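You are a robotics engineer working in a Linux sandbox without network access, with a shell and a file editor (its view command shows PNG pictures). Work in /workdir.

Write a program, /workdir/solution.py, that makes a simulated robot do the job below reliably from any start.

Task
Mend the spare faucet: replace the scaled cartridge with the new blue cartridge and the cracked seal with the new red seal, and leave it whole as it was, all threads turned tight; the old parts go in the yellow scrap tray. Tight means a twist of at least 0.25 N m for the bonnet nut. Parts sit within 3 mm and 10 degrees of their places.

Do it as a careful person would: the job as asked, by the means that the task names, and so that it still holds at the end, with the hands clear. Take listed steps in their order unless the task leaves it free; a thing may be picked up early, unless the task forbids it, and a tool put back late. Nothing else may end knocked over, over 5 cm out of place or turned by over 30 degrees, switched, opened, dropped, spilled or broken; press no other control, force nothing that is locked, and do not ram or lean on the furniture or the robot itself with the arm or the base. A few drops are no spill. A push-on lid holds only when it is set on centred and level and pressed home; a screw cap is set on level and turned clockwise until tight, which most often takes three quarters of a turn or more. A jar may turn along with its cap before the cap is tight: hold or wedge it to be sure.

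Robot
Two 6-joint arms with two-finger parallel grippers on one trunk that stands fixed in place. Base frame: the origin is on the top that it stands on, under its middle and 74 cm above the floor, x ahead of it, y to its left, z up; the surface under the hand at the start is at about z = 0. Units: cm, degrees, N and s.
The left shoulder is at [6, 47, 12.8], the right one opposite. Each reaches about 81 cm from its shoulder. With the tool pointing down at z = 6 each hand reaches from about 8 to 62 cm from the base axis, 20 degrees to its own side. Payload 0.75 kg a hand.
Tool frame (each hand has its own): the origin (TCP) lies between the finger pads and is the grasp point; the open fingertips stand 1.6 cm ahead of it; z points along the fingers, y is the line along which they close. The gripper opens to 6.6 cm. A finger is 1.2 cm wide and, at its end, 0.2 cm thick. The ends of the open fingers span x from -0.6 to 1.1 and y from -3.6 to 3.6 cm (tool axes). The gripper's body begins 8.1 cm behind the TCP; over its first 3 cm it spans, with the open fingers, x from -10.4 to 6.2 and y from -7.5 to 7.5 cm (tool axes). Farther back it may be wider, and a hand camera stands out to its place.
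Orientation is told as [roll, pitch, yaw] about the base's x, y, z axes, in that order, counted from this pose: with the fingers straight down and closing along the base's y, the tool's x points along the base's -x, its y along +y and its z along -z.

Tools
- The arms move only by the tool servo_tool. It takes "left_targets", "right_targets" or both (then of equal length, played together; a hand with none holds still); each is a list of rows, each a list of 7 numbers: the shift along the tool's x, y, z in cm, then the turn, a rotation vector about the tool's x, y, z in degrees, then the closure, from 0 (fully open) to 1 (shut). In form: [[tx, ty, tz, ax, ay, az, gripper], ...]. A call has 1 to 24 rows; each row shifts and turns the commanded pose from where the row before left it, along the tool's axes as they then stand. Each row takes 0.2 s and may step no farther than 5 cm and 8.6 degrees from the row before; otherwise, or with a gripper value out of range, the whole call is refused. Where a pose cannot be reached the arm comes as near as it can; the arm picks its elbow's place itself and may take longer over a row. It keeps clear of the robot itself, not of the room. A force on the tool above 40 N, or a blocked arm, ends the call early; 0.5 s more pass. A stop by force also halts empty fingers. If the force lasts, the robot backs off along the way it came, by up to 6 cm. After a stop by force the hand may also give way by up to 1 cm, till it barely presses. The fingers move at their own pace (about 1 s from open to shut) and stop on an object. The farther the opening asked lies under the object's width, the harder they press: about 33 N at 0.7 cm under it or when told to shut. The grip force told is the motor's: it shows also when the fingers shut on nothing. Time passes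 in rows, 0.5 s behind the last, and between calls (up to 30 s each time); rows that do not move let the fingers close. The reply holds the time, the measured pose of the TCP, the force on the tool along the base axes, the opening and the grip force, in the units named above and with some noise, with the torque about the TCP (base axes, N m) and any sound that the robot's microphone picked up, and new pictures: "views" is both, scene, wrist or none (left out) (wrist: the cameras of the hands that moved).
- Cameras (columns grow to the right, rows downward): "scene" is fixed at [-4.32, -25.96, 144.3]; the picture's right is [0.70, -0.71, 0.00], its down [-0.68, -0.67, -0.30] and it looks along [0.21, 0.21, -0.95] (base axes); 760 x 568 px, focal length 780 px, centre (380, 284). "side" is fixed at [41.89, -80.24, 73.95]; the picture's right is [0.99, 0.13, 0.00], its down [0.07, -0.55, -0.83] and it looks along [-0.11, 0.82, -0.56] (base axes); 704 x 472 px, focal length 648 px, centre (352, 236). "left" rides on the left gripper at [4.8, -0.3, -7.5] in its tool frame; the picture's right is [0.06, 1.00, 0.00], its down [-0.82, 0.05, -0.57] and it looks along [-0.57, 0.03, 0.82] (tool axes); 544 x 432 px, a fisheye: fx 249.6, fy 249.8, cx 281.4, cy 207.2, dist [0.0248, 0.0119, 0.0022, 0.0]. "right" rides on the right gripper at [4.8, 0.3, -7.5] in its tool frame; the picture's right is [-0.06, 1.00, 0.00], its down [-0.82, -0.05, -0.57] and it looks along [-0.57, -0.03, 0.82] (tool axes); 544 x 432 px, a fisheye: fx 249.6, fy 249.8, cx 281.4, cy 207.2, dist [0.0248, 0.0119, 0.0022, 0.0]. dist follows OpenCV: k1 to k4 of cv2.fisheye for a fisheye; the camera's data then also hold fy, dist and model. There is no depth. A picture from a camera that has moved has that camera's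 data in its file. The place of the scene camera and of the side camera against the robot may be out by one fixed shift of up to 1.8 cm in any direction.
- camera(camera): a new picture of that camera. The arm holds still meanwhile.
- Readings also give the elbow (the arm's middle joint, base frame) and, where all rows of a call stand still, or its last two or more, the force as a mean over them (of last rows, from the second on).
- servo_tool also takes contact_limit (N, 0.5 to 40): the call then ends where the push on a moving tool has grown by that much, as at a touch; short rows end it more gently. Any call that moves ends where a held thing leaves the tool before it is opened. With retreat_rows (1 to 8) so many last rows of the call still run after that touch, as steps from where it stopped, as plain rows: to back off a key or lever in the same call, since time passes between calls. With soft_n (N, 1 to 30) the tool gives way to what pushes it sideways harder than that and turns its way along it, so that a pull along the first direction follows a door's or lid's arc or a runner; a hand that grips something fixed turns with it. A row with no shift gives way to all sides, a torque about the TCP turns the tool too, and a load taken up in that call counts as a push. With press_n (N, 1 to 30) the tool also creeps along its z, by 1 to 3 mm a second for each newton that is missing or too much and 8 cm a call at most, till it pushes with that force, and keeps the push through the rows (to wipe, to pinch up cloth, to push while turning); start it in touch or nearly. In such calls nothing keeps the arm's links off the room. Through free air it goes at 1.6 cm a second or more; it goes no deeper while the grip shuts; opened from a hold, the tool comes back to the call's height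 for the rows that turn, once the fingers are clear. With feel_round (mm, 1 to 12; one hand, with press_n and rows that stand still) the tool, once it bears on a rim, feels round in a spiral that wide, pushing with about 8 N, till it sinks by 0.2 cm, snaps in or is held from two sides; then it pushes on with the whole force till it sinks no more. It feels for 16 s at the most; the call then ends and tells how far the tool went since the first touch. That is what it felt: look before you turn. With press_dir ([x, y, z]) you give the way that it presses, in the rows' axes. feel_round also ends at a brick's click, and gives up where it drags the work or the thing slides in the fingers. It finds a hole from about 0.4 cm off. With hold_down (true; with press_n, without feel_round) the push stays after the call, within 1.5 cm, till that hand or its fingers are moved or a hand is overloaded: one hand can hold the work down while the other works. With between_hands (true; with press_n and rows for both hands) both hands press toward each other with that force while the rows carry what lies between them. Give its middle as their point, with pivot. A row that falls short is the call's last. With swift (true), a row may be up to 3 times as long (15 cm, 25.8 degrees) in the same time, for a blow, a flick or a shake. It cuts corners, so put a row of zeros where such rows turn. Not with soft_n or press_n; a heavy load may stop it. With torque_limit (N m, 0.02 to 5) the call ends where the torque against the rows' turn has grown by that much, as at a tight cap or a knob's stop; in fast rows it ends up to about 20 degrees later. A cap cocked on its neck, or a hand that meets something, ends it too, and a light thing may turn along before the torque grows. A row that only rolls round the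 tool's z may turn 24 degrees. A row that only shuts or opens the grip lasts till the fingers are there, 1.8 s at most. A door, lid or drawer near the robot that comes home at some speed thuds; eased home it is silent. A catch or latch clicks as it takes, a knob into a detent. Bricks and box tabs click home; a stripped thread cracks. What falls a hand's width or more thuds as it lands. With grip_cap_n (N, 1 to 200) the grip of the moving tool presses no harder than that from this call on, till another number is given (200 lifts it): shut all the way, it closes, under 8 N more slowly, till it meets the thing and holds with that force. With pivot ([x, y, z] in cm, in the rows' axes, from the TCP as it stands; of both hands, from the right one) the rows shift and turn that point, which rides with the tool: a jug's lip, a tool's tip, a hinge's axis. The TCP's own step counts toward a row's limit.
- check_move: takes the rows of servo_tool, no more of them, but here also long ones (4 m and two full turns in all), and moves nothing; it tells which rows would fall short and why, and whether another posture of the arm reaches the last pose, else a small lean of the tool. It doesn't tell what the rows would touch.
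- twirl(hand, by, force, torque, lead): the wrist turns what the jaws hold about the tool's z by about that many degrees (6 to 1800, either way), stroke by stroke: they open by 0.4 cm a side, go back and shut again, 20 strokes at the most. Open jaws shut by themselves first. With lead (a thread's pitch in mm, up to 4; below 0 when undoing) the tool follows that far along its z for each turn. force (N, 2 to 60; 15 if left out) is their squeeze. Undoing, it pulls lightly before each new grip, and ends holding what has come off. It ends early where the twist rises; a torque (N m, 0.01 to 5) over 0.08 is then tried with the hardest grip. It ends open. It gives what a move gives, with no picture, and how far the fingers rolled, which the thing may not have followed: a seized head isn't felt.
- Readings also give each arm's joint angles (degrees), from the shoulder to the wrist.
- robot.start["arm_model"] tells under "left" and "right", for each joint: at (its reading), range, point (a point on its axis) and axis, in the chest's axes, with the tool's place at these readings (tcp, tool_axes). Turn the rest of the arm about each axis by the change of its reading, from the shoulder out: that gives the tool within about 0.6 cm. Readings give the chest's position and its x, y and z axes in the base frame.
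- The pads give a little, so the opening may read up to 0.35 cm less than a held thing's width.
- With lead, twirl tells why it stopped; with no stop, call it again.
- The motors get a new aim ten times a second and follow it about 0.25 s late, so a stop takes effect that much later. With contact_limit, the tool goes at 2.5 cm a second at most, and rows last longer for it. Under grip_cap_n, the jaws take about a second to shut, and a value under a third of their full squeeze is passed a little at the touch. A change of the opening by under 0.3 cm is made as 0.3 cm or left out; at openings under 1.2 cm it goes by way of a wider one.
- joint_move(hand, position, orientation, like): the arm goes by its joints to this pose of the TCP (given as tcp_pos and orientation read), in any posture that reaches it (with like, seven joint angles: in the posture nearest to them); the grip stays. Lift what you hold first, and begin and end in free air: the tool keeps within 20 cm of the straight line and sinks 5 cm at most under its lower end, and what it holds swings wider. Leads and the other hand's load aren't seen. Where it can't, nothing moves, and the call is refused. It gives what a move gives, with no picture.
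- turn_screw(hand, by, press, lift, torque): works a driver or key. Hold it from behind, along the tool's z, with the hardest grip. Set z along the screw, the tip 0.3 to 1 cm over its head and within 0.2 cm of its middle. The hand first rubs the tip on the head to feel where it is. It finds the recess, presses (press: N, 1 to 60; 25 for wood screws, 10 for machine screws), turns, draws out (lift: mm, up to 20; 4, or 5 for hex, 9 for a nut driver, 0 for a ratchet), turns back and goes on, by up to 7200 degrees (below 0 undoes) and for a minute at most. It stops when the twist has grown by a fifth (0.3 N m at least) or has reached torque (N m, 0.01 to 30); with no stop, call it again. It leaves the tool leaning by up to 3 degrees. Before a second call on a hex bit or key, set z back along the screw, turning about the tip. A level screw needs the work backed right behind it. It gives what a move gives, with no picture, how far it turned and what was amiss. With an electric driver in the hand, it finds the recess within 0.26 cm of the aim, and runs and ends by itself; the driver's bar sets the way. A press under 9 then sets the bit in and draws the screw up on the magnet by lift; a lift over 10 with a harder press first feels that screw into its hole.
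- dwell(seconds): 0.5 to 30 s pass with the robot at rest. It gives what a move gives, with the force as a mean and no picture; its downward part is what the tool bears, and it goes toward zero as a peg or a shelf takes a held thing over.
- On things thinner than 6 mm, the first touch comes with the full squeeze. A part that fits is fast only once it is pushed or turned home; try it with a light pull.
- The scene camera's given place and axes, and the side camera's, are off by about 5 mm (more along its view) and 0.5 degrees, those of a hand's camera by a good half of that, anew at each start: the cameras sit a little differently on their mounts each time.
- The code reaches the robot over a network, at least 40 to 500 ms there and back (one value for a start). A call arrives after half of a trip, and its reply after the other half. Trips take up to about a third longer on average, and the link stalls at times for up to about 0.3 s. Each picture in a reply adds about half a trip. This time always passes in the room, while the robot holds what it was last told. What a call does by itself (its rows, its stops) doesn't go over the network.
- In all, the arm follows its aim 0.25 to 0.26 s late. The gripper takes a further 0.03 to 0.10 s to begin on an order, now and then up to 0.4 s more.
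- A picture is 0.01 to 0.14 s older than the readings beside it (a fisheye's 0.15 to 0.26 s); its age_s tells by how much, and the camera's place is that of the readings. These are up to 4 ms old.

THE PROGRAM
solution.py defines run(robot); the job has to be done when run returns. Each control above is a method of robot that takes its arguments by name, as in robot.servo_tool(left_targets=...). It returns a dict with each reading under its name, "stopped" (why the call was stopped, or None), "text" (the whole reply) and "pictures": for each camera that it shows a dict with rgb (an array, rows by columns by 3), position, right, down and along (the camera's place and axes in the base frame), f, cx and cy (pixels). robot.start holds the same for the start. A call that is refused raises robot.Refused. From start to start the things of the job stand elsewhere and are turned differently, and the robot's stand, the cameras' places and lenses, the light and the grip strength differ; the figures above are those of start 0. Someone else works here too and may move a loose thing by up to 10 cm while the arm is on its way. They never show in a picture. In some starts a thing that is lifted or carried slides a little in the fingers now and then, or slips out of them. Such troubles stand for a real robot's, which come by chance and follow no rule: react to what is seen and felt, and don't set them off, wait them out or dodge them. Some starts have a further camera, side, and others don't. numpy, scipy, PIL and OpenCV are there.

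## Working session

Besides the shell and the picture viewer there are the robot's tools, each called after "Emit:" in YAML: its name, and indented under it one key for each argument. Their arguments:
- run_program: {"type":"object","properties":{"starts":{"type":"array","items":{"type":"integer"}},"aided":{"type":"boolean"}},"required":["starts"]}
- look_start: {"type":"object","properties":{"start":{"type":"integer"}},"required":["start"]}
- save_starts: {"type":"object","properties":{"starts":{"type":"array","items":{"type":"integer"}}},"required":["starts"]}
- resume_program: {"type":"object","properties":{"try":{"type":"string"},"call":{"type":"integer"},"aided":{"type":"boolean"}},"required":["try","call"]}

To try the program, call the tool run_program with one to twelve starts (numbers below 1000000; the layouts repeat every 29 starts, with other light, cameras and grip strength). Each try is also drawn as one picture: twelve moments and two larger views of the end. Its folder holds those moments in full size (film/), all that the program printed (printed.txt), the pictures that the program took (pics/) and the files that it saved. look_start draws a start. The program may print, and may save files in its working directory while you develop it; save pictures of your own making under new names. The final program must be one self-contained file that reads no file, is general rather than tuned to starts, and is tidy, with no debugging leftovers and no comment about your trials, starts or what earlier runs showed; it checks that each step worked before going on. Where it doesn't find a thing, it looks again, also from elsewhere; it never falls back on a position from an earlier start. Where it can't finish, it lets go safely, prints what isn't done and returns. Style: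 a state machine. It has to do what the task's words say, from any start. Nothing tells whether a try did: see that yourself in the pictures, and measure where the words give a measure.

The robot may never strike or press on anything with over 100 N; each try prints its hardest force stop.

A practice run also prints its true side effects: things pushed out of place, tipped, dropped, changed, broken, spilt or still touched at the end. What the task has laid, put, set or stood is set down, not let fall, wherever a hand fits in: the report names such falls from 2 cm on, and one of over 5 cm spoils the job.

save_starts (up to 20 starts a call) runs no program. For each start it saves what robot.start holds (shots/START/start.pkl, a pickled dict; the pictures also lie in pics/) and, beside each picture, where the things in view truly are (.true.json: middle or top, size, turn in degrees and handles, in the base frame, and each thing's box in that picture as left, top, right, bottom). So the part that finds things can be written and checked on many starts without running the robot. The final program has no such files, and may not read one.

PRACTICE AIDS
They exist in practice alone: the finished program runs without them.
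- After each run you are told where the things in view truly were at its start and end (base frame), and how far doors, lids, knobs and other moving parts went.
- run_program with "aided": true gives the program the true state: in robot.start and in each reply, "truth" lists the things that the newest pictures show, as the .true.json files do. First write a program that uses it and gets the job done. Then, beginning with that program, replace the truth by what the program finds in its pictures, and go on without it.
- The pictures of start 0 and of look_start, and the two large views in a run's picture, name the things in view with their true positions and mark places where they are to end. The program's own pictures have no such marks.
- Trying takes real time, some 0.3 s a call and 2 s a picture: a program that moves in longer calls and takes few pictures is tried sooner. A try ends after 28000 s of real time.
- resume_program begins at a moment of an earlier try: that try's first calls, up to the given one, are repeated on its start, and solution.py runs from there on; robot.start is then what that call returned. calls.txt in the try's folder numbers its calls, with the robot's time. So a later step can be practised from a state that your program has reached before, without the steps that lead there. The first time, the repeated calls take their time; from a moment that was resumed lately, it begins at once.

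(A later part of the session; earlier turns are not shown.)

View /workdir/pics/m.png

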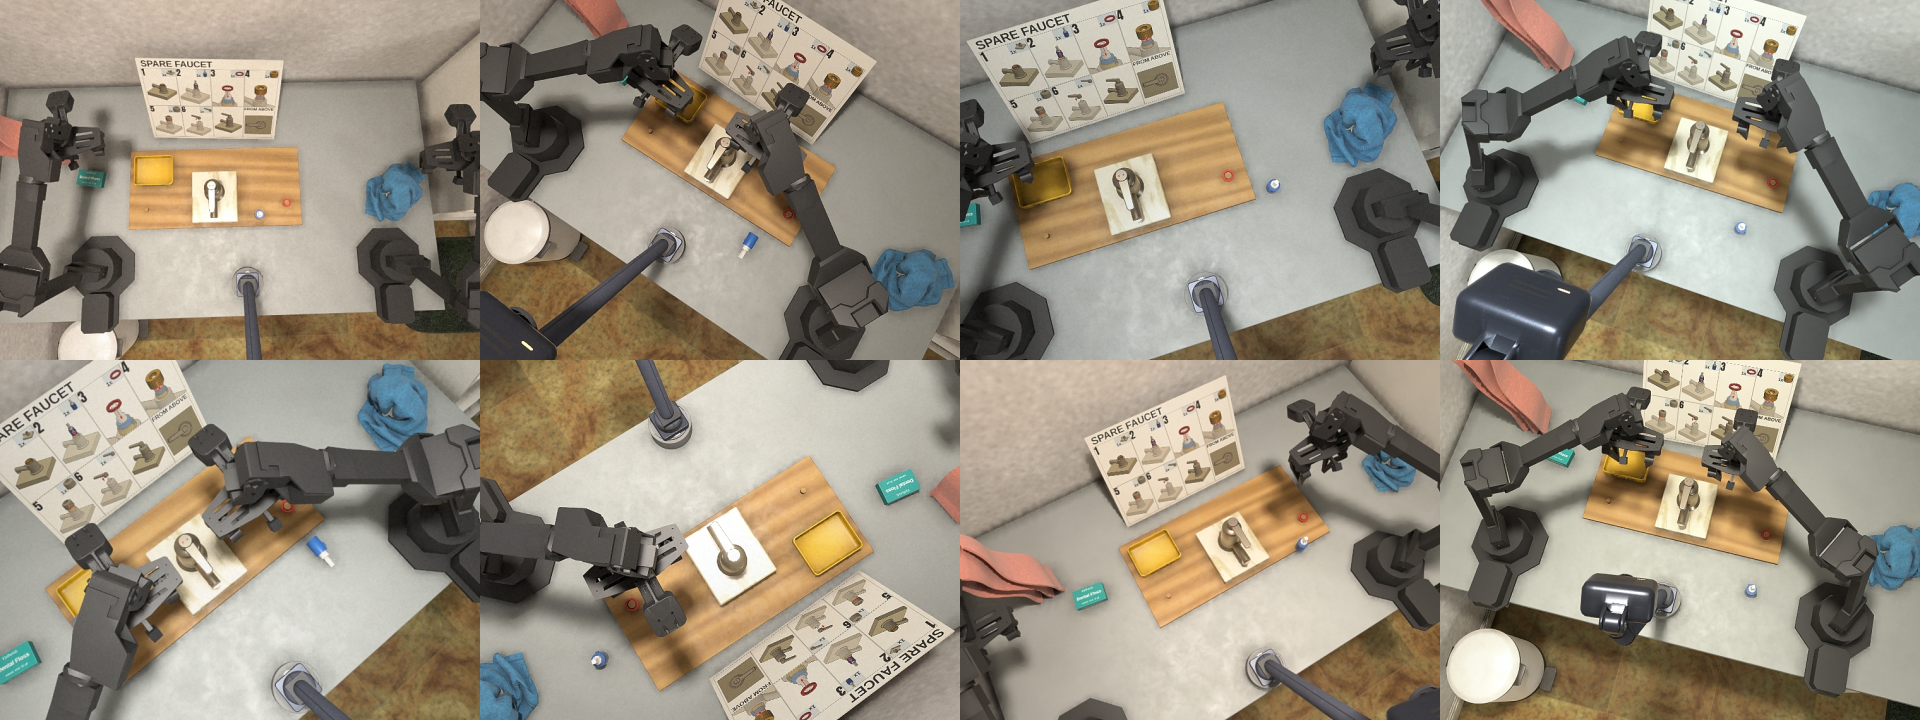

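View /workdir/pics/w.png

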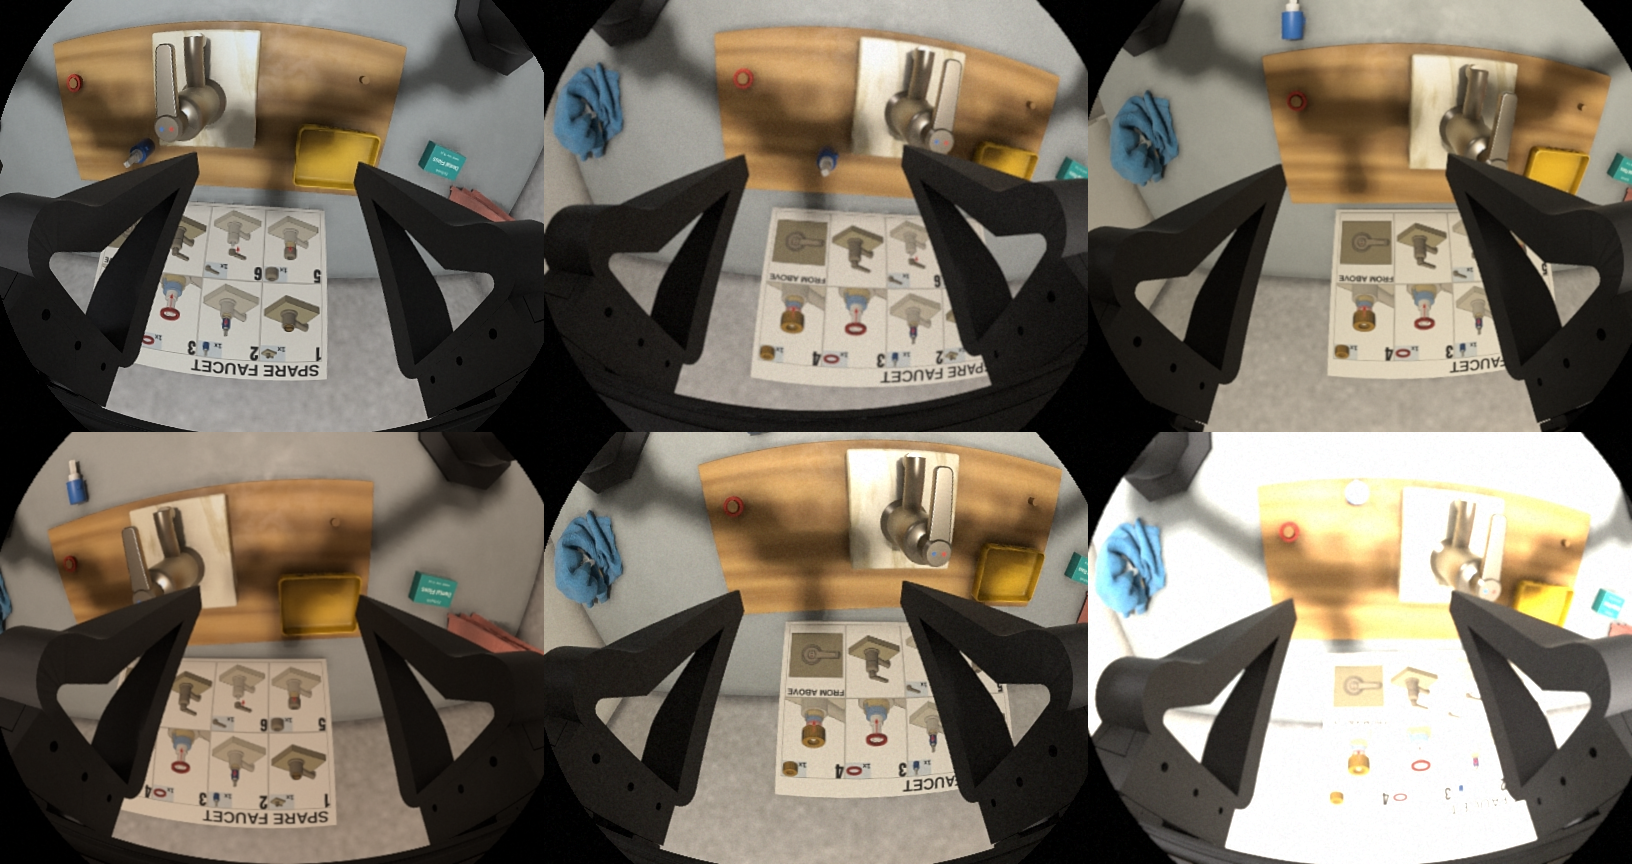

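```bash
cd /workdir
cat > solution.py <<'EOF'
import numpy as np, json, os, sys, pickle
from scipy.spatial.transform import Rotation as Rot
R0=np.diag([-1.,1,-1])
def pose(r,h):
    return np.array(r[h+'_tcp_pos']), Rot.from_euler('xyz',r[h+'_orientation'],degrees=True).as_matrix()@R0
def ori(roll=0,pitch=0,yaw=0):
    return Rot.from_euler('xyz',[roll,pitch,yaw],degrees=True).as_matrix()@R0
def rows(p,R,p1,R1,g,step=3,ang=7):
    rv=Rot.from_matrix(R.T@R1).as_rotvec()
    n=int(max(1,np.ceil(np.linalg.norm(p1-p)/step),np.ceil(np.degrees(np.linalg.norm(rv))/ang)))
    out=[];Rc=R
    for i in range(n):
        out.append([*(Rc.T@(p1-p)/n),*np.degrees(rv/n),g]); Rc=Rc@Rot.from_rotvec(rv/n).as_matrix()
    return [[float(x) for x in o] for o in out]
def run(robot):
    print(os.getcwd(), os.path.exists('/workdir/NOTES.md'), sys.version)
    print([m for m in dir(robot) if not m.startswith('_')])
    r=robot.start
    def show(tag,h):
        print(tag,r['t'],r[h+'_tcp_pos'],r[h+'_orientation'],r[h+'_wrist_force'],r[h+'_ft_torque'],r[h+'_width'],r[h+'_joint angles'],r['stopped'])
    def go(h,p1,R1,g=0,**k):
        nonlocal r
        p,R=pose(r,h)
        rr=rows(p,R,np.array(p1,float),R1,g)
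        for i in range(0,len(rr),24):
            r=robot.servo_tool(**{h+'_targets':rr[i:i+24]},**k)
        show('go %s'%(p1,),h)
    go('left',[28,35,32],ori())
    print(r['text']); print(r.keys())
    h='right'
    for i in range(3):
        r=robot.servo_tool(right_targets=[[0,0,0,0,0,0,0]]); show('zero',h)
    go(h,[29.5,0,25],ori(),views='both')
    print(r.get('truth'))
    for i in range(2):
        r=robot.servo_tool(right_targets=[[0,0,0,0,0,0,0]]); show('zero',h)
    for d in ([0.1,0,0],[0,0.1,0],[0,0,0.1]):
        for s in (1,1,1,1,1,1,-1,-1,-1,-1,-1,-1,-1,-1):
            r=robot.servo_tool(right_targets=[[*(s*x for x in d),0,0,0,0]]); show('step %s %s'%(d,s),h)
    go(h,[29.5,0,20],ori(),views='wrist')
    go(h,[29.5,0,20],ori(yaw=45),views='wrist')
    go(h,[29.5,0,20],ori(yaw=90),views='wrist')
    go(h,[29.5,-6,14],ori(yaw=90),views='wrist')
    go(h,[29.5,-6,22],ori(yaw=90))
    go(h,[37,-16,14],ori(yaw=90),views='wrist')
    go(h,[37.5,-13,9],ori(yaw=90),views='wrist')
    go(h,[37.5,-16,14],ori(yaw=90))
    go(h,[25.5,-24,10],ori(yaw=60))
    go(h,[25.5,-24,4],ori(yaw=60),views='wrist')
    go(h,[25.5,-24,12],ori(yaw=60),g=1,views='wrist')
    r=robot.camera(camera='right'); print(r['text'],r.keys())
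EOF
```

```text
(no output)
```

Emit:
run_program:
  starts: [1]
  aided: true

```text
start 1: the program ran to its end; ended at 56 s after 61 calls; force stops 0; side effects: none; picture: runs/003_start1/film.png
truly, at the start (base frame, cm): new blue cartridge middle [37.5, -10.9, 4.7], turned 28.0 degrees; new red seal middle [25.5, -24.0, 1.9], turned 90.0 degrees; faucet dome middle [29.5, 0.0, 12.0], turned -90.0 degrees; spare faucet lever middle [26.3, 0.0, 15.8], turned -90.0 degrees; yellow scrap tray inside top [37.5, 20.5, 1.3], turned 90.0 degrees; spare faucet body middle [28.0, 0.0, 6.1], turned -90.0 degrees; faucet parts board middle [31.5, 0.0, 1.2], turned -90.0 degrees; yellow scrap tray middle [37.5, 20.5, 2.2], turned -90.0 degrees; faucet leaflet middle [58.5, 0.1, 13.3], turned -90.0 degrees; dental floss pack middle [35.5, 42.0, 1.2], turned -98.0 degrees
truly, at the end (base frame, cm): new blue cartridge middle [37.5, -10.9, 4.7], turned 28.0 degrees; new red seal middle [25.5, -24.0, 1.9], turned 90.0 degrees; faucet dome middle [29.5, 0.0, 12.0], turned -90.0 degrees; spare faucet lever middle [26.3, 0.0, 15.8], turned -90.0 degrees; yellow scrap tray inside top [37.5, 20.5, 1.3], turned 90.0 degrees; spare faucet body middle [28.0, 0.0, 6.1], turned -90.0 degrees; faucet parts board middle [31.5, 0.0, 1.2], turned -90.0 degrees; dental floss pack middle [35.5, 42.0, 1.2], turned -98.0 degrees; yellow scrap tray middle [37.5, 20.5, 2.2], turned -90.0 degrees; blue t-shirt middle [28.3, -60.6, 3.2], its own corners (two of the hem, then the upper outer ends) [[20.4, -61.0, 0.1], [27.6, -60.2, 0.1], [33.3, -70.4, 0.1], [22.8, -52.9, 0.1]], the middle of its top edge [36.7, -62.8, 0.5], 21% lying open; faucet leaflet middle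 [58.5, 0.1, 13.3], turned -90.0 degrees
 [28.95, -2.99, 26.4] [-0.2, 0.1, -0.1] [-8.9, -15.9, -8.8] [0.21, -0.11, -0.01] 6.6 [62.5, 36.8, 0.0, 27.2, 0.0, 116.2, 62.5] None
step [0, 0, 0.1] -1 38.5 [28.99, -2.94, 26.53] [-0.2, 0.0, -0.1] [-2.2, -3.1, -0.7] [-0.13, 0.06, -0.01] 6.6 [62.5, 37.5, 0.0, 25.7, 0.0, 117.0, 62.5] None
step [0, 0, 0.1] -1 39.5 [28.97, -2.99, 26.58] [-0.2, 0.1, -0.1] [-5.0, -7.6, -4.5] [0.05, -0.05, -0.04] 6.6 [62.5, 37.5, 0.0, 25.6, 0.0, 117.2, 62.5] None
step [0, 0, 0.1] -1 40.3 [28.95, -3.02, 26.72] [-0.2, 0.0, -0.1] [-8.0, -15.2, -8.9] [0.22, -0.1, -0.04] 6.6 [62.5, 37.6, 0.0, 25.1, 0.0, 117.5, 62.5] None
step [0, 0, 0.1] -1 41.0 [29.01, -2.93, 26.86] [-0.2, 0.0, -0.1] [-7.5, -13.3, -8.7] [0.22, -0.09, 0.0] 6.6 [62.5, 38.7, 0.0, 22.7, 0.0, 118.8, 62.5] None
go [29.5, 0, 20] 42.3 [29.77, 0.02, 18.91] [-0.9, 0.4, 0.0] [9.3, 19.0, 5.1] [-0.17, 0.02, 0.0] 6.6 [63.2, 40.0, 0.0, 36.7, 0.0, 104.3, 63.1] None
go [29.5, 0, 20] 44.3 [29.61, -0.02, 19.66] [-0.1, 0.3, 44.6] [10.6, 19.2, 5.0] [-0.19, 0.06, -0.03] 6.6 [63.3, 39.3, 0.0, 36.4, 0.1, 104.6, 18.7] None
go [29.5, 0, 20] 46.3 [29.36, 0.02, 20.43] [-0.1, -0.3, 90.0] [7.8, 14.4, 4.7] [-0.17, 0.12, -0.01] 6.6 [63.6, 38.9, 0.0, 35.7, 0.1, 105.1, -26.5] None
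go [29.5, -6, 14] 47.5 [29.4, -5.85, 14.06] [0.2, 0.1, 90.5] [6.6, 12.9, 0.6] [-0.14, -0.01, 0.01] 6.6 [60.3, 24.0, 0.0, 73.2, 0.1, 83.1, -30.2] None
go [29.5, -6, 22] 48.7 [29.38, -6.39, 22.1] [-0.1, -0.4, 90.2] [-2.2, -3.7, -5.0] [0.07, -0.15, -0.04] 6.6 [60.0, 22.5, 0.0, 60.2, 0.1, 97.0, -30.2] None
go [37, -16, 14] 50.2 [37.08, -15.82, 13.87] [0.2, -0.2, 89.7] [10.0, 10.2, 0.7] [-0.19, 0.09, -0.02] 6.6 [45.0, 17.3, 0.0, 83.9, 0.3, 78.8, -44.8] None
go [37.5, -13, 9] 51.2 [37.28, -13.38, 9.77] [-0.2, -0.7, 90.2] [-6.7, -8.0, -0.9] [-0.14, 0.2, 0.01] 6.6 [46.9, 22.4, 0.0, 84.1, 0.3, 73.0, -43.4] None
go [37.5, -16, 14] 52.2 [37.49, -15.65, 12.96] [0.7, 0.8, 89.6] [0.9, 1.7, -5.3] [0.22, -0.03, -0.04] 6.6 [44.9, 19.1, 0.0, 82.9, -0.1, 79.0, -44.6] None
go [25.5, -24, 10] 53.8 [25.98, -23.71, 10.62] [-0.3, -0.7, 60.3] [6.2, 6.6, 0.2] [-0.08, 0.17, -0.06] 6.6 [49.5, -5.2, 0.0, 120.1, -0.2, 64.4, -10.8] None
go [25.5, -24, 4] 55.0 [25.59, -23.95, 4.56] [-0.4, -1.3, 60.0] [0.1, 1.5, 3.3] [-0.09, 0.17, -0.02] 6.6 [49.7, 0.1, 0.0, 127.5, -0.2, 51.2, -10.2] None
go [25.5, -24, 12] 56.2 [25.12, -24.56, 10.73] [0.1, 1.3, 59.7] [1.0, 0.9, -5.1] [0.08, -0.16, 0.04] 0.0 [49.7, -6.2, 0.0, 120.9, -0.1, 66.6, -10.0] None
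taken dict_keys(['stopped', 'text', 'taken', 'truth', 'pictures'])
```

```bash
cd /workdir; ls runs/003_start1 runs/003_start1/pics; cut -c1-230 runs/003_start1/printed.txt | head -75; head -5 runs/003_start1/calls.txt | cut -c1-300
```

```text
runs/003_start1:
calls.txt
film
film.png
pics
printed.txt
solution.py

runs/003_start1/pics:
000_left.json
000_left.png
000_right.json
000_right.png
000_scene.json
000_scene.png
000_side.json
000_side.png
005_right.json
005_right.png
005_scene.json
005_scene.png
056_right.json
056_right.png
057_right.json
057_right.png
058_right.json
058_right.png
060_right.json
060_right.png
062_right.json
062_right.png
063_right.json
063_right.png
067_right.json
067_right.png
068_right.json
068_right.png
069_right.json
069_right.png
/workdir/runs/003_start1 True 3.13.15 (main, Aug  5 2026, 12:25:43) [GCC 15.3.0]
['Refused', 'start']
go [28, 35, 32] 2.4 [28.31, 35.07, 32.18] [-0.5, -0.1, 0.3] [6.9, -3.7, 4.7] [-0.09, -0.28, 0.05] 6.6 [27.8, -17.7, 0.0, 90.3, 0.4, 107.1, 28.1] None
t: 2.4
left_tcp_pos: [28.31, 35.07, 32.18]
left_orientation: [-0.5, -0.1, 0.3]
left_wrist_force: [6.9, -3.7, 4.7]
left_ft_torque: [-0.09, -0.28, 0.05]
left_width: 6.6
left_grip_force: 0.0
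left_joint angles: [27.8, -17.7, 0.0, 90.3, 0.4, 107.1, 28.1]
left_elbow: [3.01, 48.61, 43.2]
right_tcp_pos: [27.25, -9.51, 31.02]
right_orientation: [-0.8, 0.4, 0.0]
right_wrist_force: [-0.8, 0.2, -0.2]
right_ft_torque: [0.08, 0.03, 0.06]
right_width: 6.6
right_grip_force: 0.0
right_joint angles: [60.4, 20.2, 0.0, 46.0, 0.0, 114.7, 60.4]
right_elbow: [13.9, -33.11, 38.9]
left joints allow a turn about the tool's z of: [200.0, -140.0]
chest position: [0.0, 0.01, 12.8]
chest axes: [[1.0, 0.0, 0.0], [0.0, 1.0, 0.0], [0.0, 0.0, 1.0]]
dict_keys(['stopped', 'text', 't', 'left_tcp_pos', 'left_orientation', 'left_wrist_force', 'left_ft_torque', 'left_width', 'left_grip_force', 'left_joint angles', 'left_elbow', 'right_tcp_pos', 'right_orientation', 'right_wrist_fo
zero 3.1 [27.25, -9.51, 31.02] [-0.8, 0.4, 0.0] [0.0, -0.4, 0.3] [0.05, -0.04, 0.0] 6.6 [60.4, 20.2, 0.0, 46.0, 0.0, 114.7, 60.4] None
zero 3.9 [27.25, -9.52, 31.02] [-0.8, 0.4, 0.0] [-0.1, -0.4, -0.2] [0.07, -0.03, 0.04] 6.6 [60.4, 20.2, 0.0, 46.0, 0.0, 114.7, 60.4] None
zero 4.7 [27.25, -9.52, 31.02] [-0.8, 0.4, 0.0] [0.0, -0.7, -1.0] [0.08, -0.05, 0.03] 6.6 [60.4, 20.2, 0.0, 46.0, 0.0, 114.7, 60.4] None
go [29.5, 0, 25] 6.1 [29.2, -2.44, 26.55] [-0.2, 0.1, 0.0] [-0.9, -1.3, -0.8] [0.29, -0.07, 0.09] 6.6 [62.5, 44.1, 0.0, 12.9, 0.1, 123.3, 62.4] None
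[{'name': 'new blue cartridge', 'centre': [37.5, -10.9, 4.7], 'size': [3.0, 3.3, 7.5], 'yaw': 28.0, 'tilt': 0, 'foot_top_z': [0.9, 8.4]}, {'name': 'new red seal', 'centre': [25.5, -24.0, 1.9], 'size': [2.9, 2.9, 0.4], 'yaw': 90.0,
zero 7.0 [29.21, -2.45, 26.69] [0.1, 0.0, 0.0] [0.0, 1.3, 0.4] [0.14, -0.05, 0.1] 6.6 [62.5, 44.2, 0.0, 12.5, 0.1, 123.3, 62.4] None
zero 7.7 [29.21, -2.45, 26.68] [0.0, 0.0, 0.0] [1.4, 0.7, 0.2] [0.16, -0.03, 0.08] 6.6 [62.5, 44.2, 0.0, 12.5, 0.1, 123.3, 62.4] None
step [0.1, 0, 0] 1 8.5 [29.2, -2.45, 26.67] [0.0, 0.0, 0.0] [0.5, 0.3, 0.4] [0.29, -0.09, 0.06] 6.6 [62.5, 44.1, 0.0, 12.7, 0.1, 123.2, 62.5] None
step [0.1, 0, 0] 1 9.3 [28.95, -2.47, 25.71] [-1.6, 0.8, 0.0] [-0.4, -2.2, -4.1] [-0.06, 0.11, 0.03] 6.6 [62.7, 42.3, 0.0, 18.3, 0.1, 121.2, 62.7] None
step [0.1, 0, 0] 1 10.0 [29.02, -2.32, 25.6] [-1.3, 0.7, 0.0] [8.2, 14.9, 4.6] [-0.17, 0.16, 0.03] 6.6 [62.7, 41.8, 0.0, 19.6, 0.0, 120.1, 62.7] None
step [0.1, 0, 0] 1 10.8 [28.89, -2.28, 25.5] [-1.3, 0.7, 0.0] [9.2, 16.5, 5.8] [-0.21, 0.15, 0.07] 6.6 [62.9, 41.2, 0.0, 20.9, 0.0, 119.4, 62.9] None
step [0.1, 0, 0] 1 11.6 [28.69, -2.34, 25.84] [-1.2, 0.6, 0.0] [-0.1, -2.2, -5.3] [0.2, -0.04, 0.07] 6.6 [63.1, 41.0, 0.0, 20.6, 0.0, 119.7, 63.0] None
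step [0.1, 0, 0] 1 12.3 [28.69, -2.33, 25.64] [-1.3, 0.6, 0.0] [9.2, 16.7, 6.7] [-0.15, 0.13, 0.05] 6.6 [63.1, 40.5, 0.0, 22.0, 0.0, 118.9, 63.1] None
step [0.1, 0, 0] -1 13.1 [28.67, -2.34, 25.76] [-1.2, 0.6, 0.0] [-2.5, -4.4, -4.7] [0.2, -0.04, 0.01] 6.6 [63.1, 40.2, 0.0, 22.2, 0.0, 118.9, 63.1] None
step [0.1, 0, 0] -1 14.1 [28.61, -2.48, 26.79] [-0.1, 0.1, 0.0] [-5.1, -10.9, -5.5] [0.2, -0.03, 0.05] 6.6 [63.1, 40.5, 0.0, 19.4, 0.0, 120.2, 63.1] None
step [0.1, 0, 0] -1 14.8 [28.63, -2.45, 26.74] [-0.2, 0.1, 0.0] [-6.2, -11.6, -5.8] [0.21, -0.07, 0.0] 6.6 [63.1, 40.8, 0.0, 18.9, 0.0, 120.4, 63.1] None
step [0.1, 0, 0] -1 15.7 [28.69, -2.3, 26.27] [-0.5, 0.2, 0.0] [0.4, -0.2, -0.9] [0.09, 0.06, -0.02] 6.6 [63.1, 41.0, 0.0, 19.7, 0.0, 119.9, 63.1] None
step [0.1, 0, 0] -1 16.5 [28.7, -2.43, 26.68] [-0.2, 0.1, 0.0] [-5.8, -10.7, -4.9] [0.23, -0.07, 0.02] 6.6 [63.0, 40.9, 0.0, 18.9, 0.0, 120.4, 63.0] None
step [0.1, 0, 0] -1 17.3 [28.96, -2.26, 26.66] [0.2, -0.1, -0.1] [-3.4, -7.5, -4.5] [0.76, -0.35, -0.01] 6.6 [62.8, 42.5, 0.0, 15.9, 0.0, 121.4, 62.8] None
step [0.1, 0, 0] -1 18.0 [28.99, -2.22, 26.7] [0.4, -0.2, 0.0] [-3.9, -6.6, -4.2] [0.97, -0.45, 0.02] 6.6 [62.8, 42.7, 0.0, 15.3, 0.0, 121.5, 62.8] None
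step [0.1, 0, 0] -1 18.9 [29.16, -2.25, 26.74] [0.5, -0.3, -0.1] [-3.8, -4.7, -2.8] [0.96, -0.45, -0.02] 6.6 [62.6, 43.0, 0.0, 14.7, 0.0, 121.8, 62.7] None
step [0, 0.1, 0] 1 19.7 [29.16, -2.24, 26.74] [0.5, -0.3, -0.1] [-3.2, -4.8, -1.7] [0.82, -0.39, 0.04] 6.6 [62.6, 43.2, 0.0, 14.3, 0.0, 122.0, 62.7] None
step [0, 0.1, 0] 1 20.7 [29.17, -2.24, 26.73] [0.5, -0.3, -0.1] [-1.8, -3.0, -2.3] [0.82, -0.41, 0.01] 6.6 [62.6, 43.2, 0.0, 14.3, 0.0, 122.0, 62.7] None
step [0, 0.1, 0] 1 21.5 [29.17, -2.23, 26.41] [0.0, 0.0, -0.1] [-0.1, 1.6, -0.6] [-0.17, 0.12, 0.03] 6.6 [62.6, 44.8, 0.0, 11.9, 0.0, 123.3, 62.7] None
step [0, 0.1, 0] 1 22.2 [29.2, -2.16, 25.99] [-0.6, 0.3, -0.1] [0.6, 1.1, -0.8] [-0.15, 0.12, 0.03] 6.6 [62.6, 45.2, 0.0, 11.9, 0.0, 123.5, 62.7] None
step [0, 0.1, 0] 1 23.0 [29.2, -2.17, 25.98] [-0.6, 0.3, -0.1] [1.3, 1.7, 0.2] [-0.2, 0.15, 0.05] 6.6 [62.6, 45.2, 0.0, 12.0, 0.0, 123.5, 62.7] None
step [0, 0.1, 0] 1 23.8 [29.27, -2.09, 25.53] [-1.0, 0.5, -0.1] [0.2, 2.0, -3.3] [-0.17, 0.15, 0.03] 6.6 [62.6, 46.0, 0.0, 11.5, 0.0, 123.7, 62.7] None
step [0, 0.1, 0] -1 24.6 [29.27, -2.06, 25.4] [-1.2, 0.6, -0.1] [1.9, 3.8, -3.5] [-0.17, 0.15, 0.01] 6.6 [62.6, 46.2, 0.0, 11.3, 0.0, 123.8, 62.7] None
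step [0, 0.1, 0] -1 25.3 [29.27, -2.07, 25.41] [-1.2, 0.6, -0.1] [2.0, 2.3, -3.9] [0.09, 0.03, 0.03] 6.6 [62.6, 46.1, 0.0, 11.6, 0.0, 123.7, 62.7] None
step [0, 0.1, 0] -1 26.1 [29.17, -2.23, 25.64] [-1.3, 0.7, -0.1] [0.3, 0.3, -3.1] [0.23, -0.08, 0.01] 6.6 [62.6, 45.2, 0.0, 12.9, 0.0, 123.5, 62.7] None
step [0, 0.1, 0] -1 26.8 [29.2, -2.18, 25.62] [-1.0, 0.5, -0.1] [5.0, 10.0, 0.7] [-0.09, 0.1, 0.01] 6.6 [62.6, 43.2, 0.0, 16.7, 0.0, 121.2, 62.7] None
step [0, 0.1, 0] -1 27.6 [29.12, -2.34, 25.52] [-1.3, 0.6, -0.1] [7.8, 16.6, 5.2] [-0.17, 0.15, -0.02] 6.6 [62.6, 41.4, 0.0, 20.4, 0.0, 119.5, 62.6] None
step [0, 0.1, 0] -1 28.4 [29.11, -2.43, 25.49] [-1.3, 0.6, -0.1] [9.0, 17.5, 6.2] [-0.16, 0.1, 0.0] 6.6 [62.6, 40.6, 0.0, 22.1, 0.0, 118.7, 62.6] None
step [0, 0.1, 0] -1 29.1 [29.05, -2.52, 25.48] [-1.3, 0.6, -0.1] [9.6, 18.7, 6.7] [-0.17, 0.16, 0.0] 6.6 [62.6, 39.8, 0.0, 23.7, 0.0, 118.0, 62.6] None
step [0, 0.1, 0] -1 29.9 [29.13, -2.61, 25.42] [-1.3, 0.6, -0.1] [9.6, 19.6, 8.8] [-0.17, 0.1, -0.01] 6.6 [62.5, 39.3, 0.0, 24.7, 0.0, 117.5, 62.5] None
step [0, 0, 0.1] 1 30.7 [29.12, -2.7, 25.35] [-1.3, 0.6, -0.1] [10.1, 19.8, 9.5] [-0.19, 0.08, 0.01] 6.6 [62.5, 38.4, 0.0, 26.5, 0.0, 116.5, 62.5] None
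step [0, 0, 0.1] 1 31.4 [29.08, -2.66, 25.22] [-1.3, 0.6, -0.1] [10.7, 20.2, 9.0] [-0.16, 0.12, -0.03] 6.6 [62.5, 38.1, 0.0, 27.5, 0.0, 116.0, 62.5] None
step [0, 0, 0.1] 1 32.2 [29.09, -2.66, 25.2] [-1.3, 0.6, -0.1] [10.0, 21.6, 9.6] [-0.21, 0.11, 0.01] 6.6 [62.5, 38.0, 0.0, 27.6, 0.0, 115.8, 62.5] None
step [0, 0, 0.1] 1 33.0 [29.11, -2.67, 25.07] [-1.3, 0.6, -0.1] [10.1, 21.3, 9.5] [-0.16, 0.14, 0.01] 6.6 [62.5, 37.7, 0.0, 28.5, 0.0, 115.3, 62.5] None
step [0, 0, 0.1] 1 33.8 [29.1, -2.7, 24.98] [-1.3, 0.6, -0.1] [10.6, 21.0, 8.9] [-0.17, 0.11, 0.0] 6.6 [62.5, 37.5, 0.0, 28.9, 0.0, 115.0, 62.5] None
step [0, 0, 0.1] 1 34.5 [29.07, -2.72, 24.85] [-1.3, 0.6, -0.1] [11.0, 20.8, 10.1] [-0.19, 0.15, 0.03] 6.6 [62.5, 36.8, 0.0, 30.5, 0.0, 114.1, 62.5] None
step [0, 0, 0.1] -1 35.3 [29.02, -2.87, 25.58] [-0.8, 0.3, -0.1] [-5.6, -9.9, -6.9] [0.2, -0.08, 0.02] 6.6 [62.5, 36.6, 0.0, 29.4, 0.0, 114.9, 62.5] None
step [0, 0, 0.1] -1 36.1 [28.98, -2.89, 25.77] [-0.6, 0.3, -0.1] [-6.1, -10.4, -7.8] [0.18, -0.11, 0.01] 6.6 [62.5, 36.6, 0.0, 29.1, 0.0, 115.1, 62.5] None
step [0, 0, 0.1] -1 36.8 [28.96, -2.96, 26.31] [-0.2, 0.1, -0.1] [-8.8, -14.6, -9.0] [0.15, -0.12, -0.02] 6.6 [62.5, 36.8, 0.0, 27.5, 0.0, 116.0, 62.5] None
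step [0, 0, 0.1] -1 37.6 [28.95, -2.99, 26.4] [-0.2, 0.1, -0.1] [-8.9, -15.9, -8.8] [0.21, -0.11, -0.01] 6.6 [62.5, 36.8, 0.0, 27.2, 0.0, 116.2, 62.5] None
step [0, 0, 0.1] -1 38.5 [28.99, -2.94, 26.53] [-0.2, 0.0, -0.1] [-2.2, -3.1, -0.7] [-0.13, 0.06, -0.01] 6.6 [62.5, 37.5, 0.0, 25.7, 0.0, 117.0, 62.5] None
step [0, 0, 0.1] -1 39.5 [28.97, -2.99, 26.58] [-0.2, 0.1, -0.1] [-5.0, -7.6, -4.5] [0.05, -0.05, -0.04] 6.6 [62.5, 37.5, 0.0, 25.6, 0.0, 117.2, 62.5] None
step [0, 0, 0.1] -1 40.3 [28.95, -3.02, 26.72] [-0.2, 0.0, -0.1] [-8.0, -15.2, -8.9] [0.22, -0.1, -0.04] 6.6 [62.5, 37.6, 0.0, 25.1, 0.0, 117.5, 62.5] None
step [0, 0, 0.1] -1 41.0 [29.01, -2.93, 26.86] [-0.2, 0.0, -0.1] [-7.5, -13.3, -8.7] [0.22, -0.09, 0.0] 6.6 [62.5, 38.7, 0.0, 22.7, 0.0, 118.8, 62.5] None
go [29.5, 0, 20] 42.3 [29.77, 0.02, 18.91] [-0.9, 0.4, 0.0] [9.3, 19.0, 5.1] [-0.17, 0.02, 0.0] 6.6 [63.2, 40.0, 0.0, 36.7, 0.0, 104.3, 63.1] None
go [29.5, 0, 20] 44.3 [29.61, -0.02, 19.66] [-0.1, 0.3, 44.6] [10.6, 19.2, 5.0] [-0.19, 0.06, -0.03] 6.6 [63.3, 39.3, 0.0, 36.4, 0.1, 104.6, 18.7] None
1 2.4 s servo_tool
2 3.1 s servo_tool
3 3.9 s servo_tool
4 4.7 s servo_tool
5 6.1 s servo_tool
```

```bash
cd /workdir; cat > mont.py <<'EOF'
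import cv2,sys,numpy as np
def mont(ims,cols,out,scale=1):
    ims=[cv2.imread(i) if isinstance(i,str) else i for i in ims]
    h=max(i.shape[0] for i in ims); w=max(i.shape[1] for i in ims)
    t=[]
    for i in ims:
        z=np.zeros((h,w,3),np.uint8); z[:i.shape[0],:i.shape[1]]=i if i.ndim==3 else i[...,None]; t.append(z)
    while len(t)%cols: t.append(np.zeros((h,w,3),np.uint8))
    m=np.vstack([np.hstack(t[k:k+cols]) for k in range(0,len(t),cols)])
    if scale!=1: m=cv2.resize(m,None,fx=scale,fy=scale,interpolation=cv2.INTER_AREA if scale<1 else cv2.INTER_CUBIC)
    cv2.imwrite(out,m)
if __name__=='__main__':
    # mont.py cols scale x0,y0,x1,y1|- files...
    cols=int(sys.argv[1]); sc=float(sys.argv[2]); ims=[]
    for f in sys.argv[4:]:
        im=cv2.imread(f)
        if sys.argv[3]!='-':
            x0,y0,x1,y1=map(int,sys.argv[3].split(',')); im=im[y0:y1,x0:x1]
        im=cv2.resize(im,None,fx=sc,fy=sc,interpolation=cv2.INTER_AREA if sc<1 else cv2.INTER_CUBIC)
        cv2.putText(im,f.split('/')[-1][:-4],(2,12),0,0.45,(255,0,255),1)
        ims.append(im)
    mont(ims,cols,'/workdir/pics/m.png')
EOF
python3 mont.py 3 1 - runs/003_start1/pics/0[56][0-9]_right.png
```

```text
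(no output)
```

View /workdir/pics/m.png

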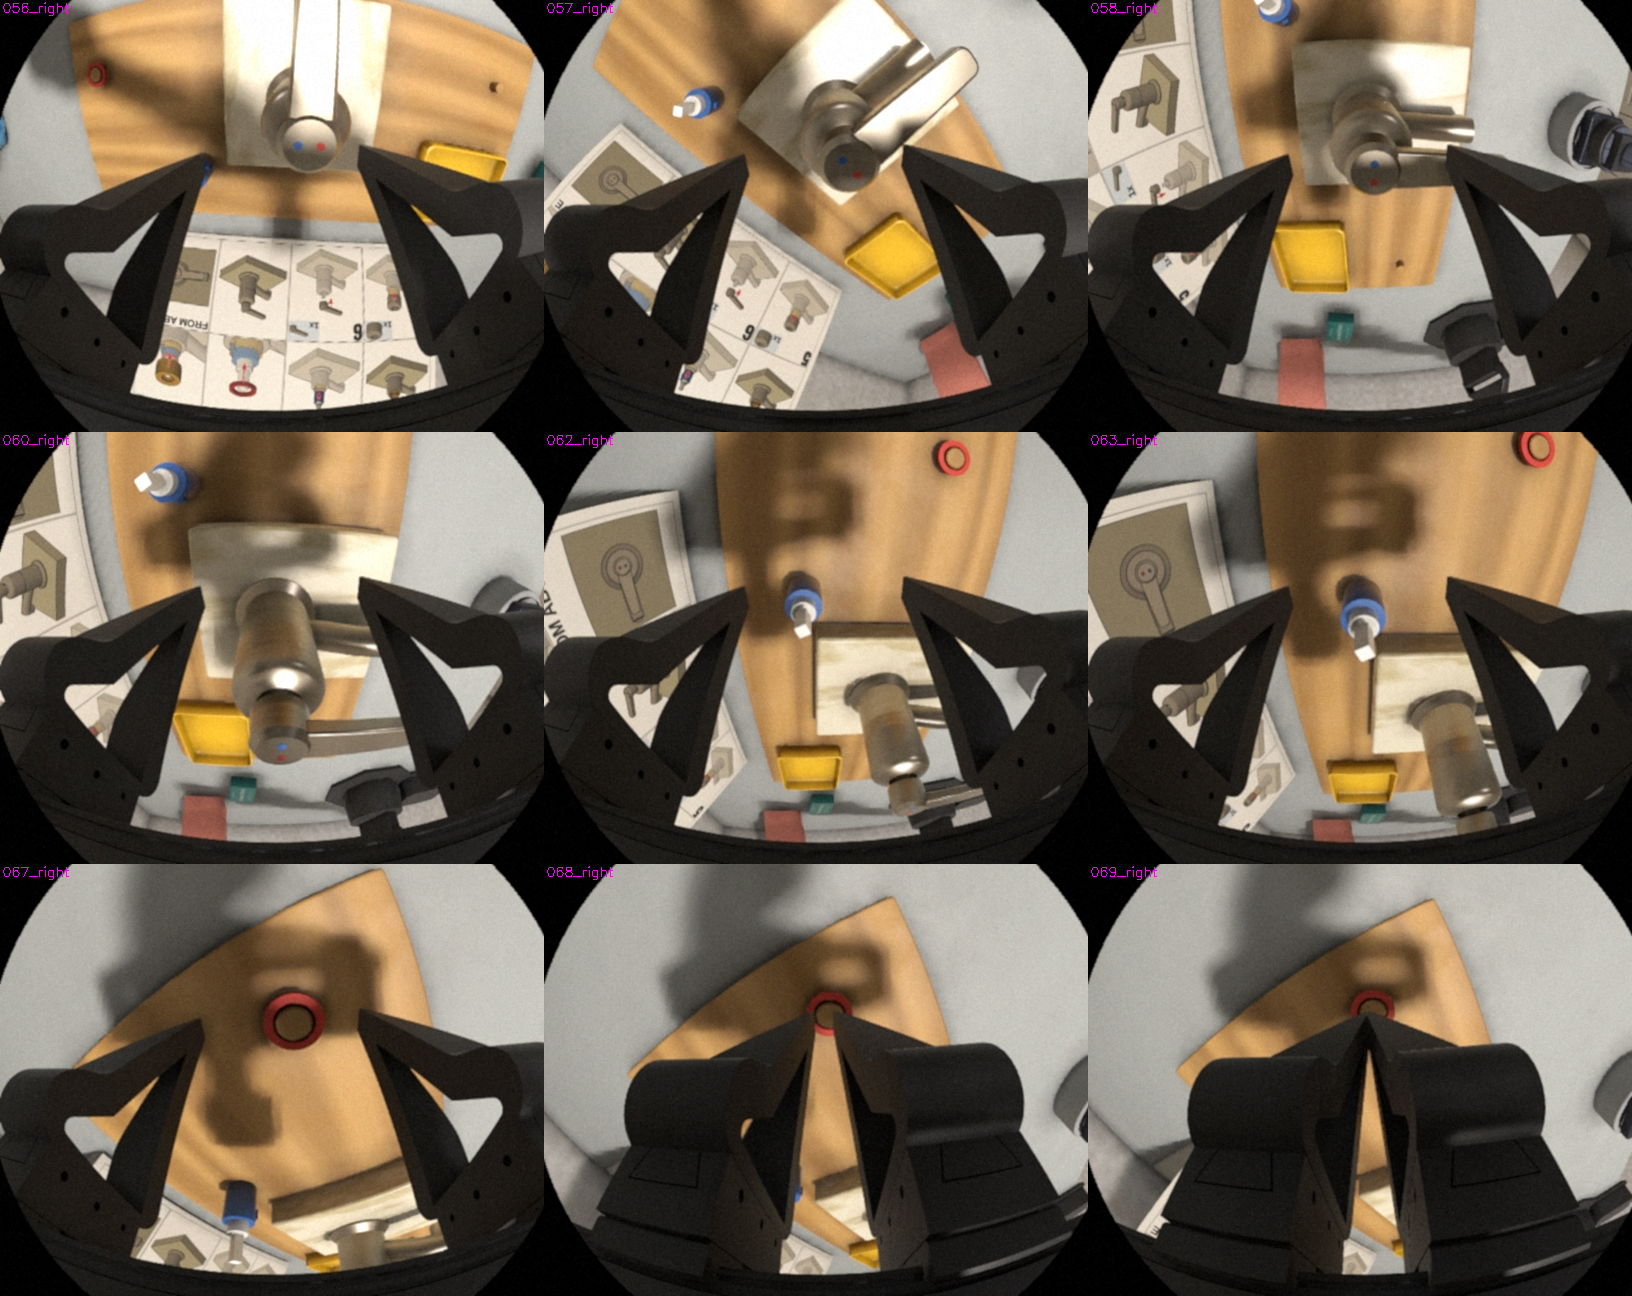

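```bash
cd /workdir; cat > kin.py <<'EOF'
import numpy as np
from scipy.spatial.transform import Rotation as Rot
R0=np.diag([-1.,1,-1])
def rotv(v): return Rot.from_rotvec(v).as_matrix()
def logr(R): return Rot.from_matrix(R).as_rotvec()
def ori(roll=0,pitch=0,yaw=0):
    return Rot.from_euler('xyz',[roll,pitch,yaw],degrees=True).as_matrix()@R0
def pose(r,h):
    return np.array(r[h+'_tcp_pos']), ori(*r[h+'_orientation'])
J6=[0,1,3,4,5,6]
class Kin:
    def __init__(s,start,h):
        m=start['arm_model'][h]; c=np.array(start['chest position'])
        s.q0=np.radians(np.array(m['at'])[J6]); s.pt=np.array(m['point'])[J6]+c
        s.ax=np.array(m['axis'])[J6]; s.ax/=np.linalg.norm(s.ax,axis=1)[:,None]
        s.p0=np.array(m['tcp'])+c; u,_,v=np.linalg.svd(np.array(m['tool_axes']).T); s.R0=u@v
        s.lim=np.radians(np.array(m['range'])[J6])
    def fk(s,q,jac=False):
        R=np.eye(3);t=np.zeros(3);A=[];P=[]
        for i in range(6):
            A.append(R@s.ax[i]);P.append(R@s.pt[i]+t)
            Ri=rotv(s.ax[i]*(q[i]-s.q0[i])); t=t+R@(s.pt[i]-Ri@s.pt[i]); R=R@Ri
        p=R@s.p0+t; R=R@s.R0
        if not jac: return p,R
        A=np.array(A);P=np.array(P)
        return p,R,np.vstack([np.cross(A,p-P).T,A.T])
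    def ik(s,p,R,q):
        q=np.array(q,float)
        for _ in range(60):
            p1,R1,J=s.fk(q,True)
            e=np.r_[p-p1,20*logr(R@R1.T)]; J[3:]*=20
            if np.abs(e).max()<1e-4: break
            d=np.linalg.solve(J.T@J+0.05*np.eye(6),J.T@e); q+=d*min(1,0.3/np.abs(d).max())
        return q,np.linalg.norm(e)
def rows(p,R,p1,R1,g,step=3,ang=7):
    rv=logr(R.T@R1)
    n=int(max(1,np.ceil(np.linalg.norm(p1-p)/step),np.ceil(np.degrees(np.linalg.norm(rv))/ang)))
    out=[];Rc=R
    for i in range(n):
        out.append([*(Rc.T@(p1-p)/n),*np.degrees(rv/n),g]); Rc=Rc@rotv(rv/n)
    return [[float(x) for x in o] for o in out]
EOF
cat > solution.py <<'EOF'
import sys; sys.path.insert(0,'/workdir')
from kin import *
import pickle
def run(robot):
    r=robot.start; log=[]
    C={h:pose(r,h) for h in ('left','right')}
    def go(h,p1,R1,g=0,tag=None,**k):
        nonlocal r
        rr=rows(*C[h],np.array(p1,float),R1,g)
        for i in range(0,len(rr),24):
            r=robot.servo_tool(**{h+'_targets':rr[i:i+24]},**k)
        C[h]=(np.array(p1,float),R1)
        log.append((tag,C[h],r))
    go('left',[28,35,32],ori())
    h='right'; K=Kin(robot.start,h)
    p,R=np.array([32,-10,19.]),ori(yaw=60)
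    go(h,p,R)
    q,_=K.ik(p,R,K.q0)
    for j in range(6):
        st=[0.15,0.15,0.15,0.3,0.3,0.3][j]
        for d in [1,2,3,4,5,6,7,8,7,6,5,4,3,2,1,0,-1,-2,-3,-4,-5,-6,-7,-8,-4,0]:
            q1=q.copy(); q1[j]+=np.radians(d*st)
            go(h,*K.fk(q1),tag=(j,d*st))
    pickle.dump((robot.start,log),open('log.pkl','wb'))
EOF
```

```text
(no output)
```

Emit:
run_program:
  starts: [1]

```text
start 1: the program ran to its end; ended at 125 s after 158 calls; force stops 0; side effects: none; picture: runs/004_start1/film.png
truly, at the start (base frame, cm): new blue cartridge middle [37.5, -10.9, 4.7], turned 28.0 degrees; new red seal middle [25.5, -24.0, 1.9], turned 90.0 degrees; faucet dome middle [29.5, 0.0, 12.0], turned -90.0 degrees; spare faucet lever middle [26.3, 0.0, 15.8], turned -90.0 degrees; yellow scrap tray inside top [37.5, 20.5, 1.3], turned 90.0 degrees; spare faucet body middle [28.0, 0.0, 6.1], turned -90.0 degrees; faucet parts board middle [31.5, 0.0, 1.2], turned -90.0 degrees; yellow scrap tray middle [37.5, 20.5, 2.2], turned -90.0 degrees; faucet leaflet middle [58.5, 0.1, 13.3], turned -90.0 degrees; dental floss pack middle [35.5, 42.0, 1.2], turned -98.0 degrees
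truly, at the end (base frame, cm): new blue cartridge middle [37.5, -10.9, 4.7], turned 28.0 degrees; new red seal middle [25.5, -24.0, 1.9], turned 90.0 degrees; faucet dome middle [29.5, 0.0, 12.0], turned -90.0 degrees; spare faucet lever middle [26.3, 0.0, 15.8], turned -90.0 degrees; scaled cartridge middle [29.7, 0.0, 12.2], turned -90.0 degrees; yellow scrap tray inside top [37.5, 20.5, 1.3], turned 90.0 degrees; spare faucet body middle [28.0, 0.0, 6.1], turned -90.0 degrees; faucet parts board middle [31.5, 0.0, 1.2], turned -90.0 degrees; faucet leaflet middle [58.5, 0.1, 13.3], turned -90.0 degrees; dental floss pack middle [35.5, 42.0, 1.2], turned -98.0 degrees; yellow scrap tray middle [37.5, 20.5, 2.2], turned -90.0 degrees
```

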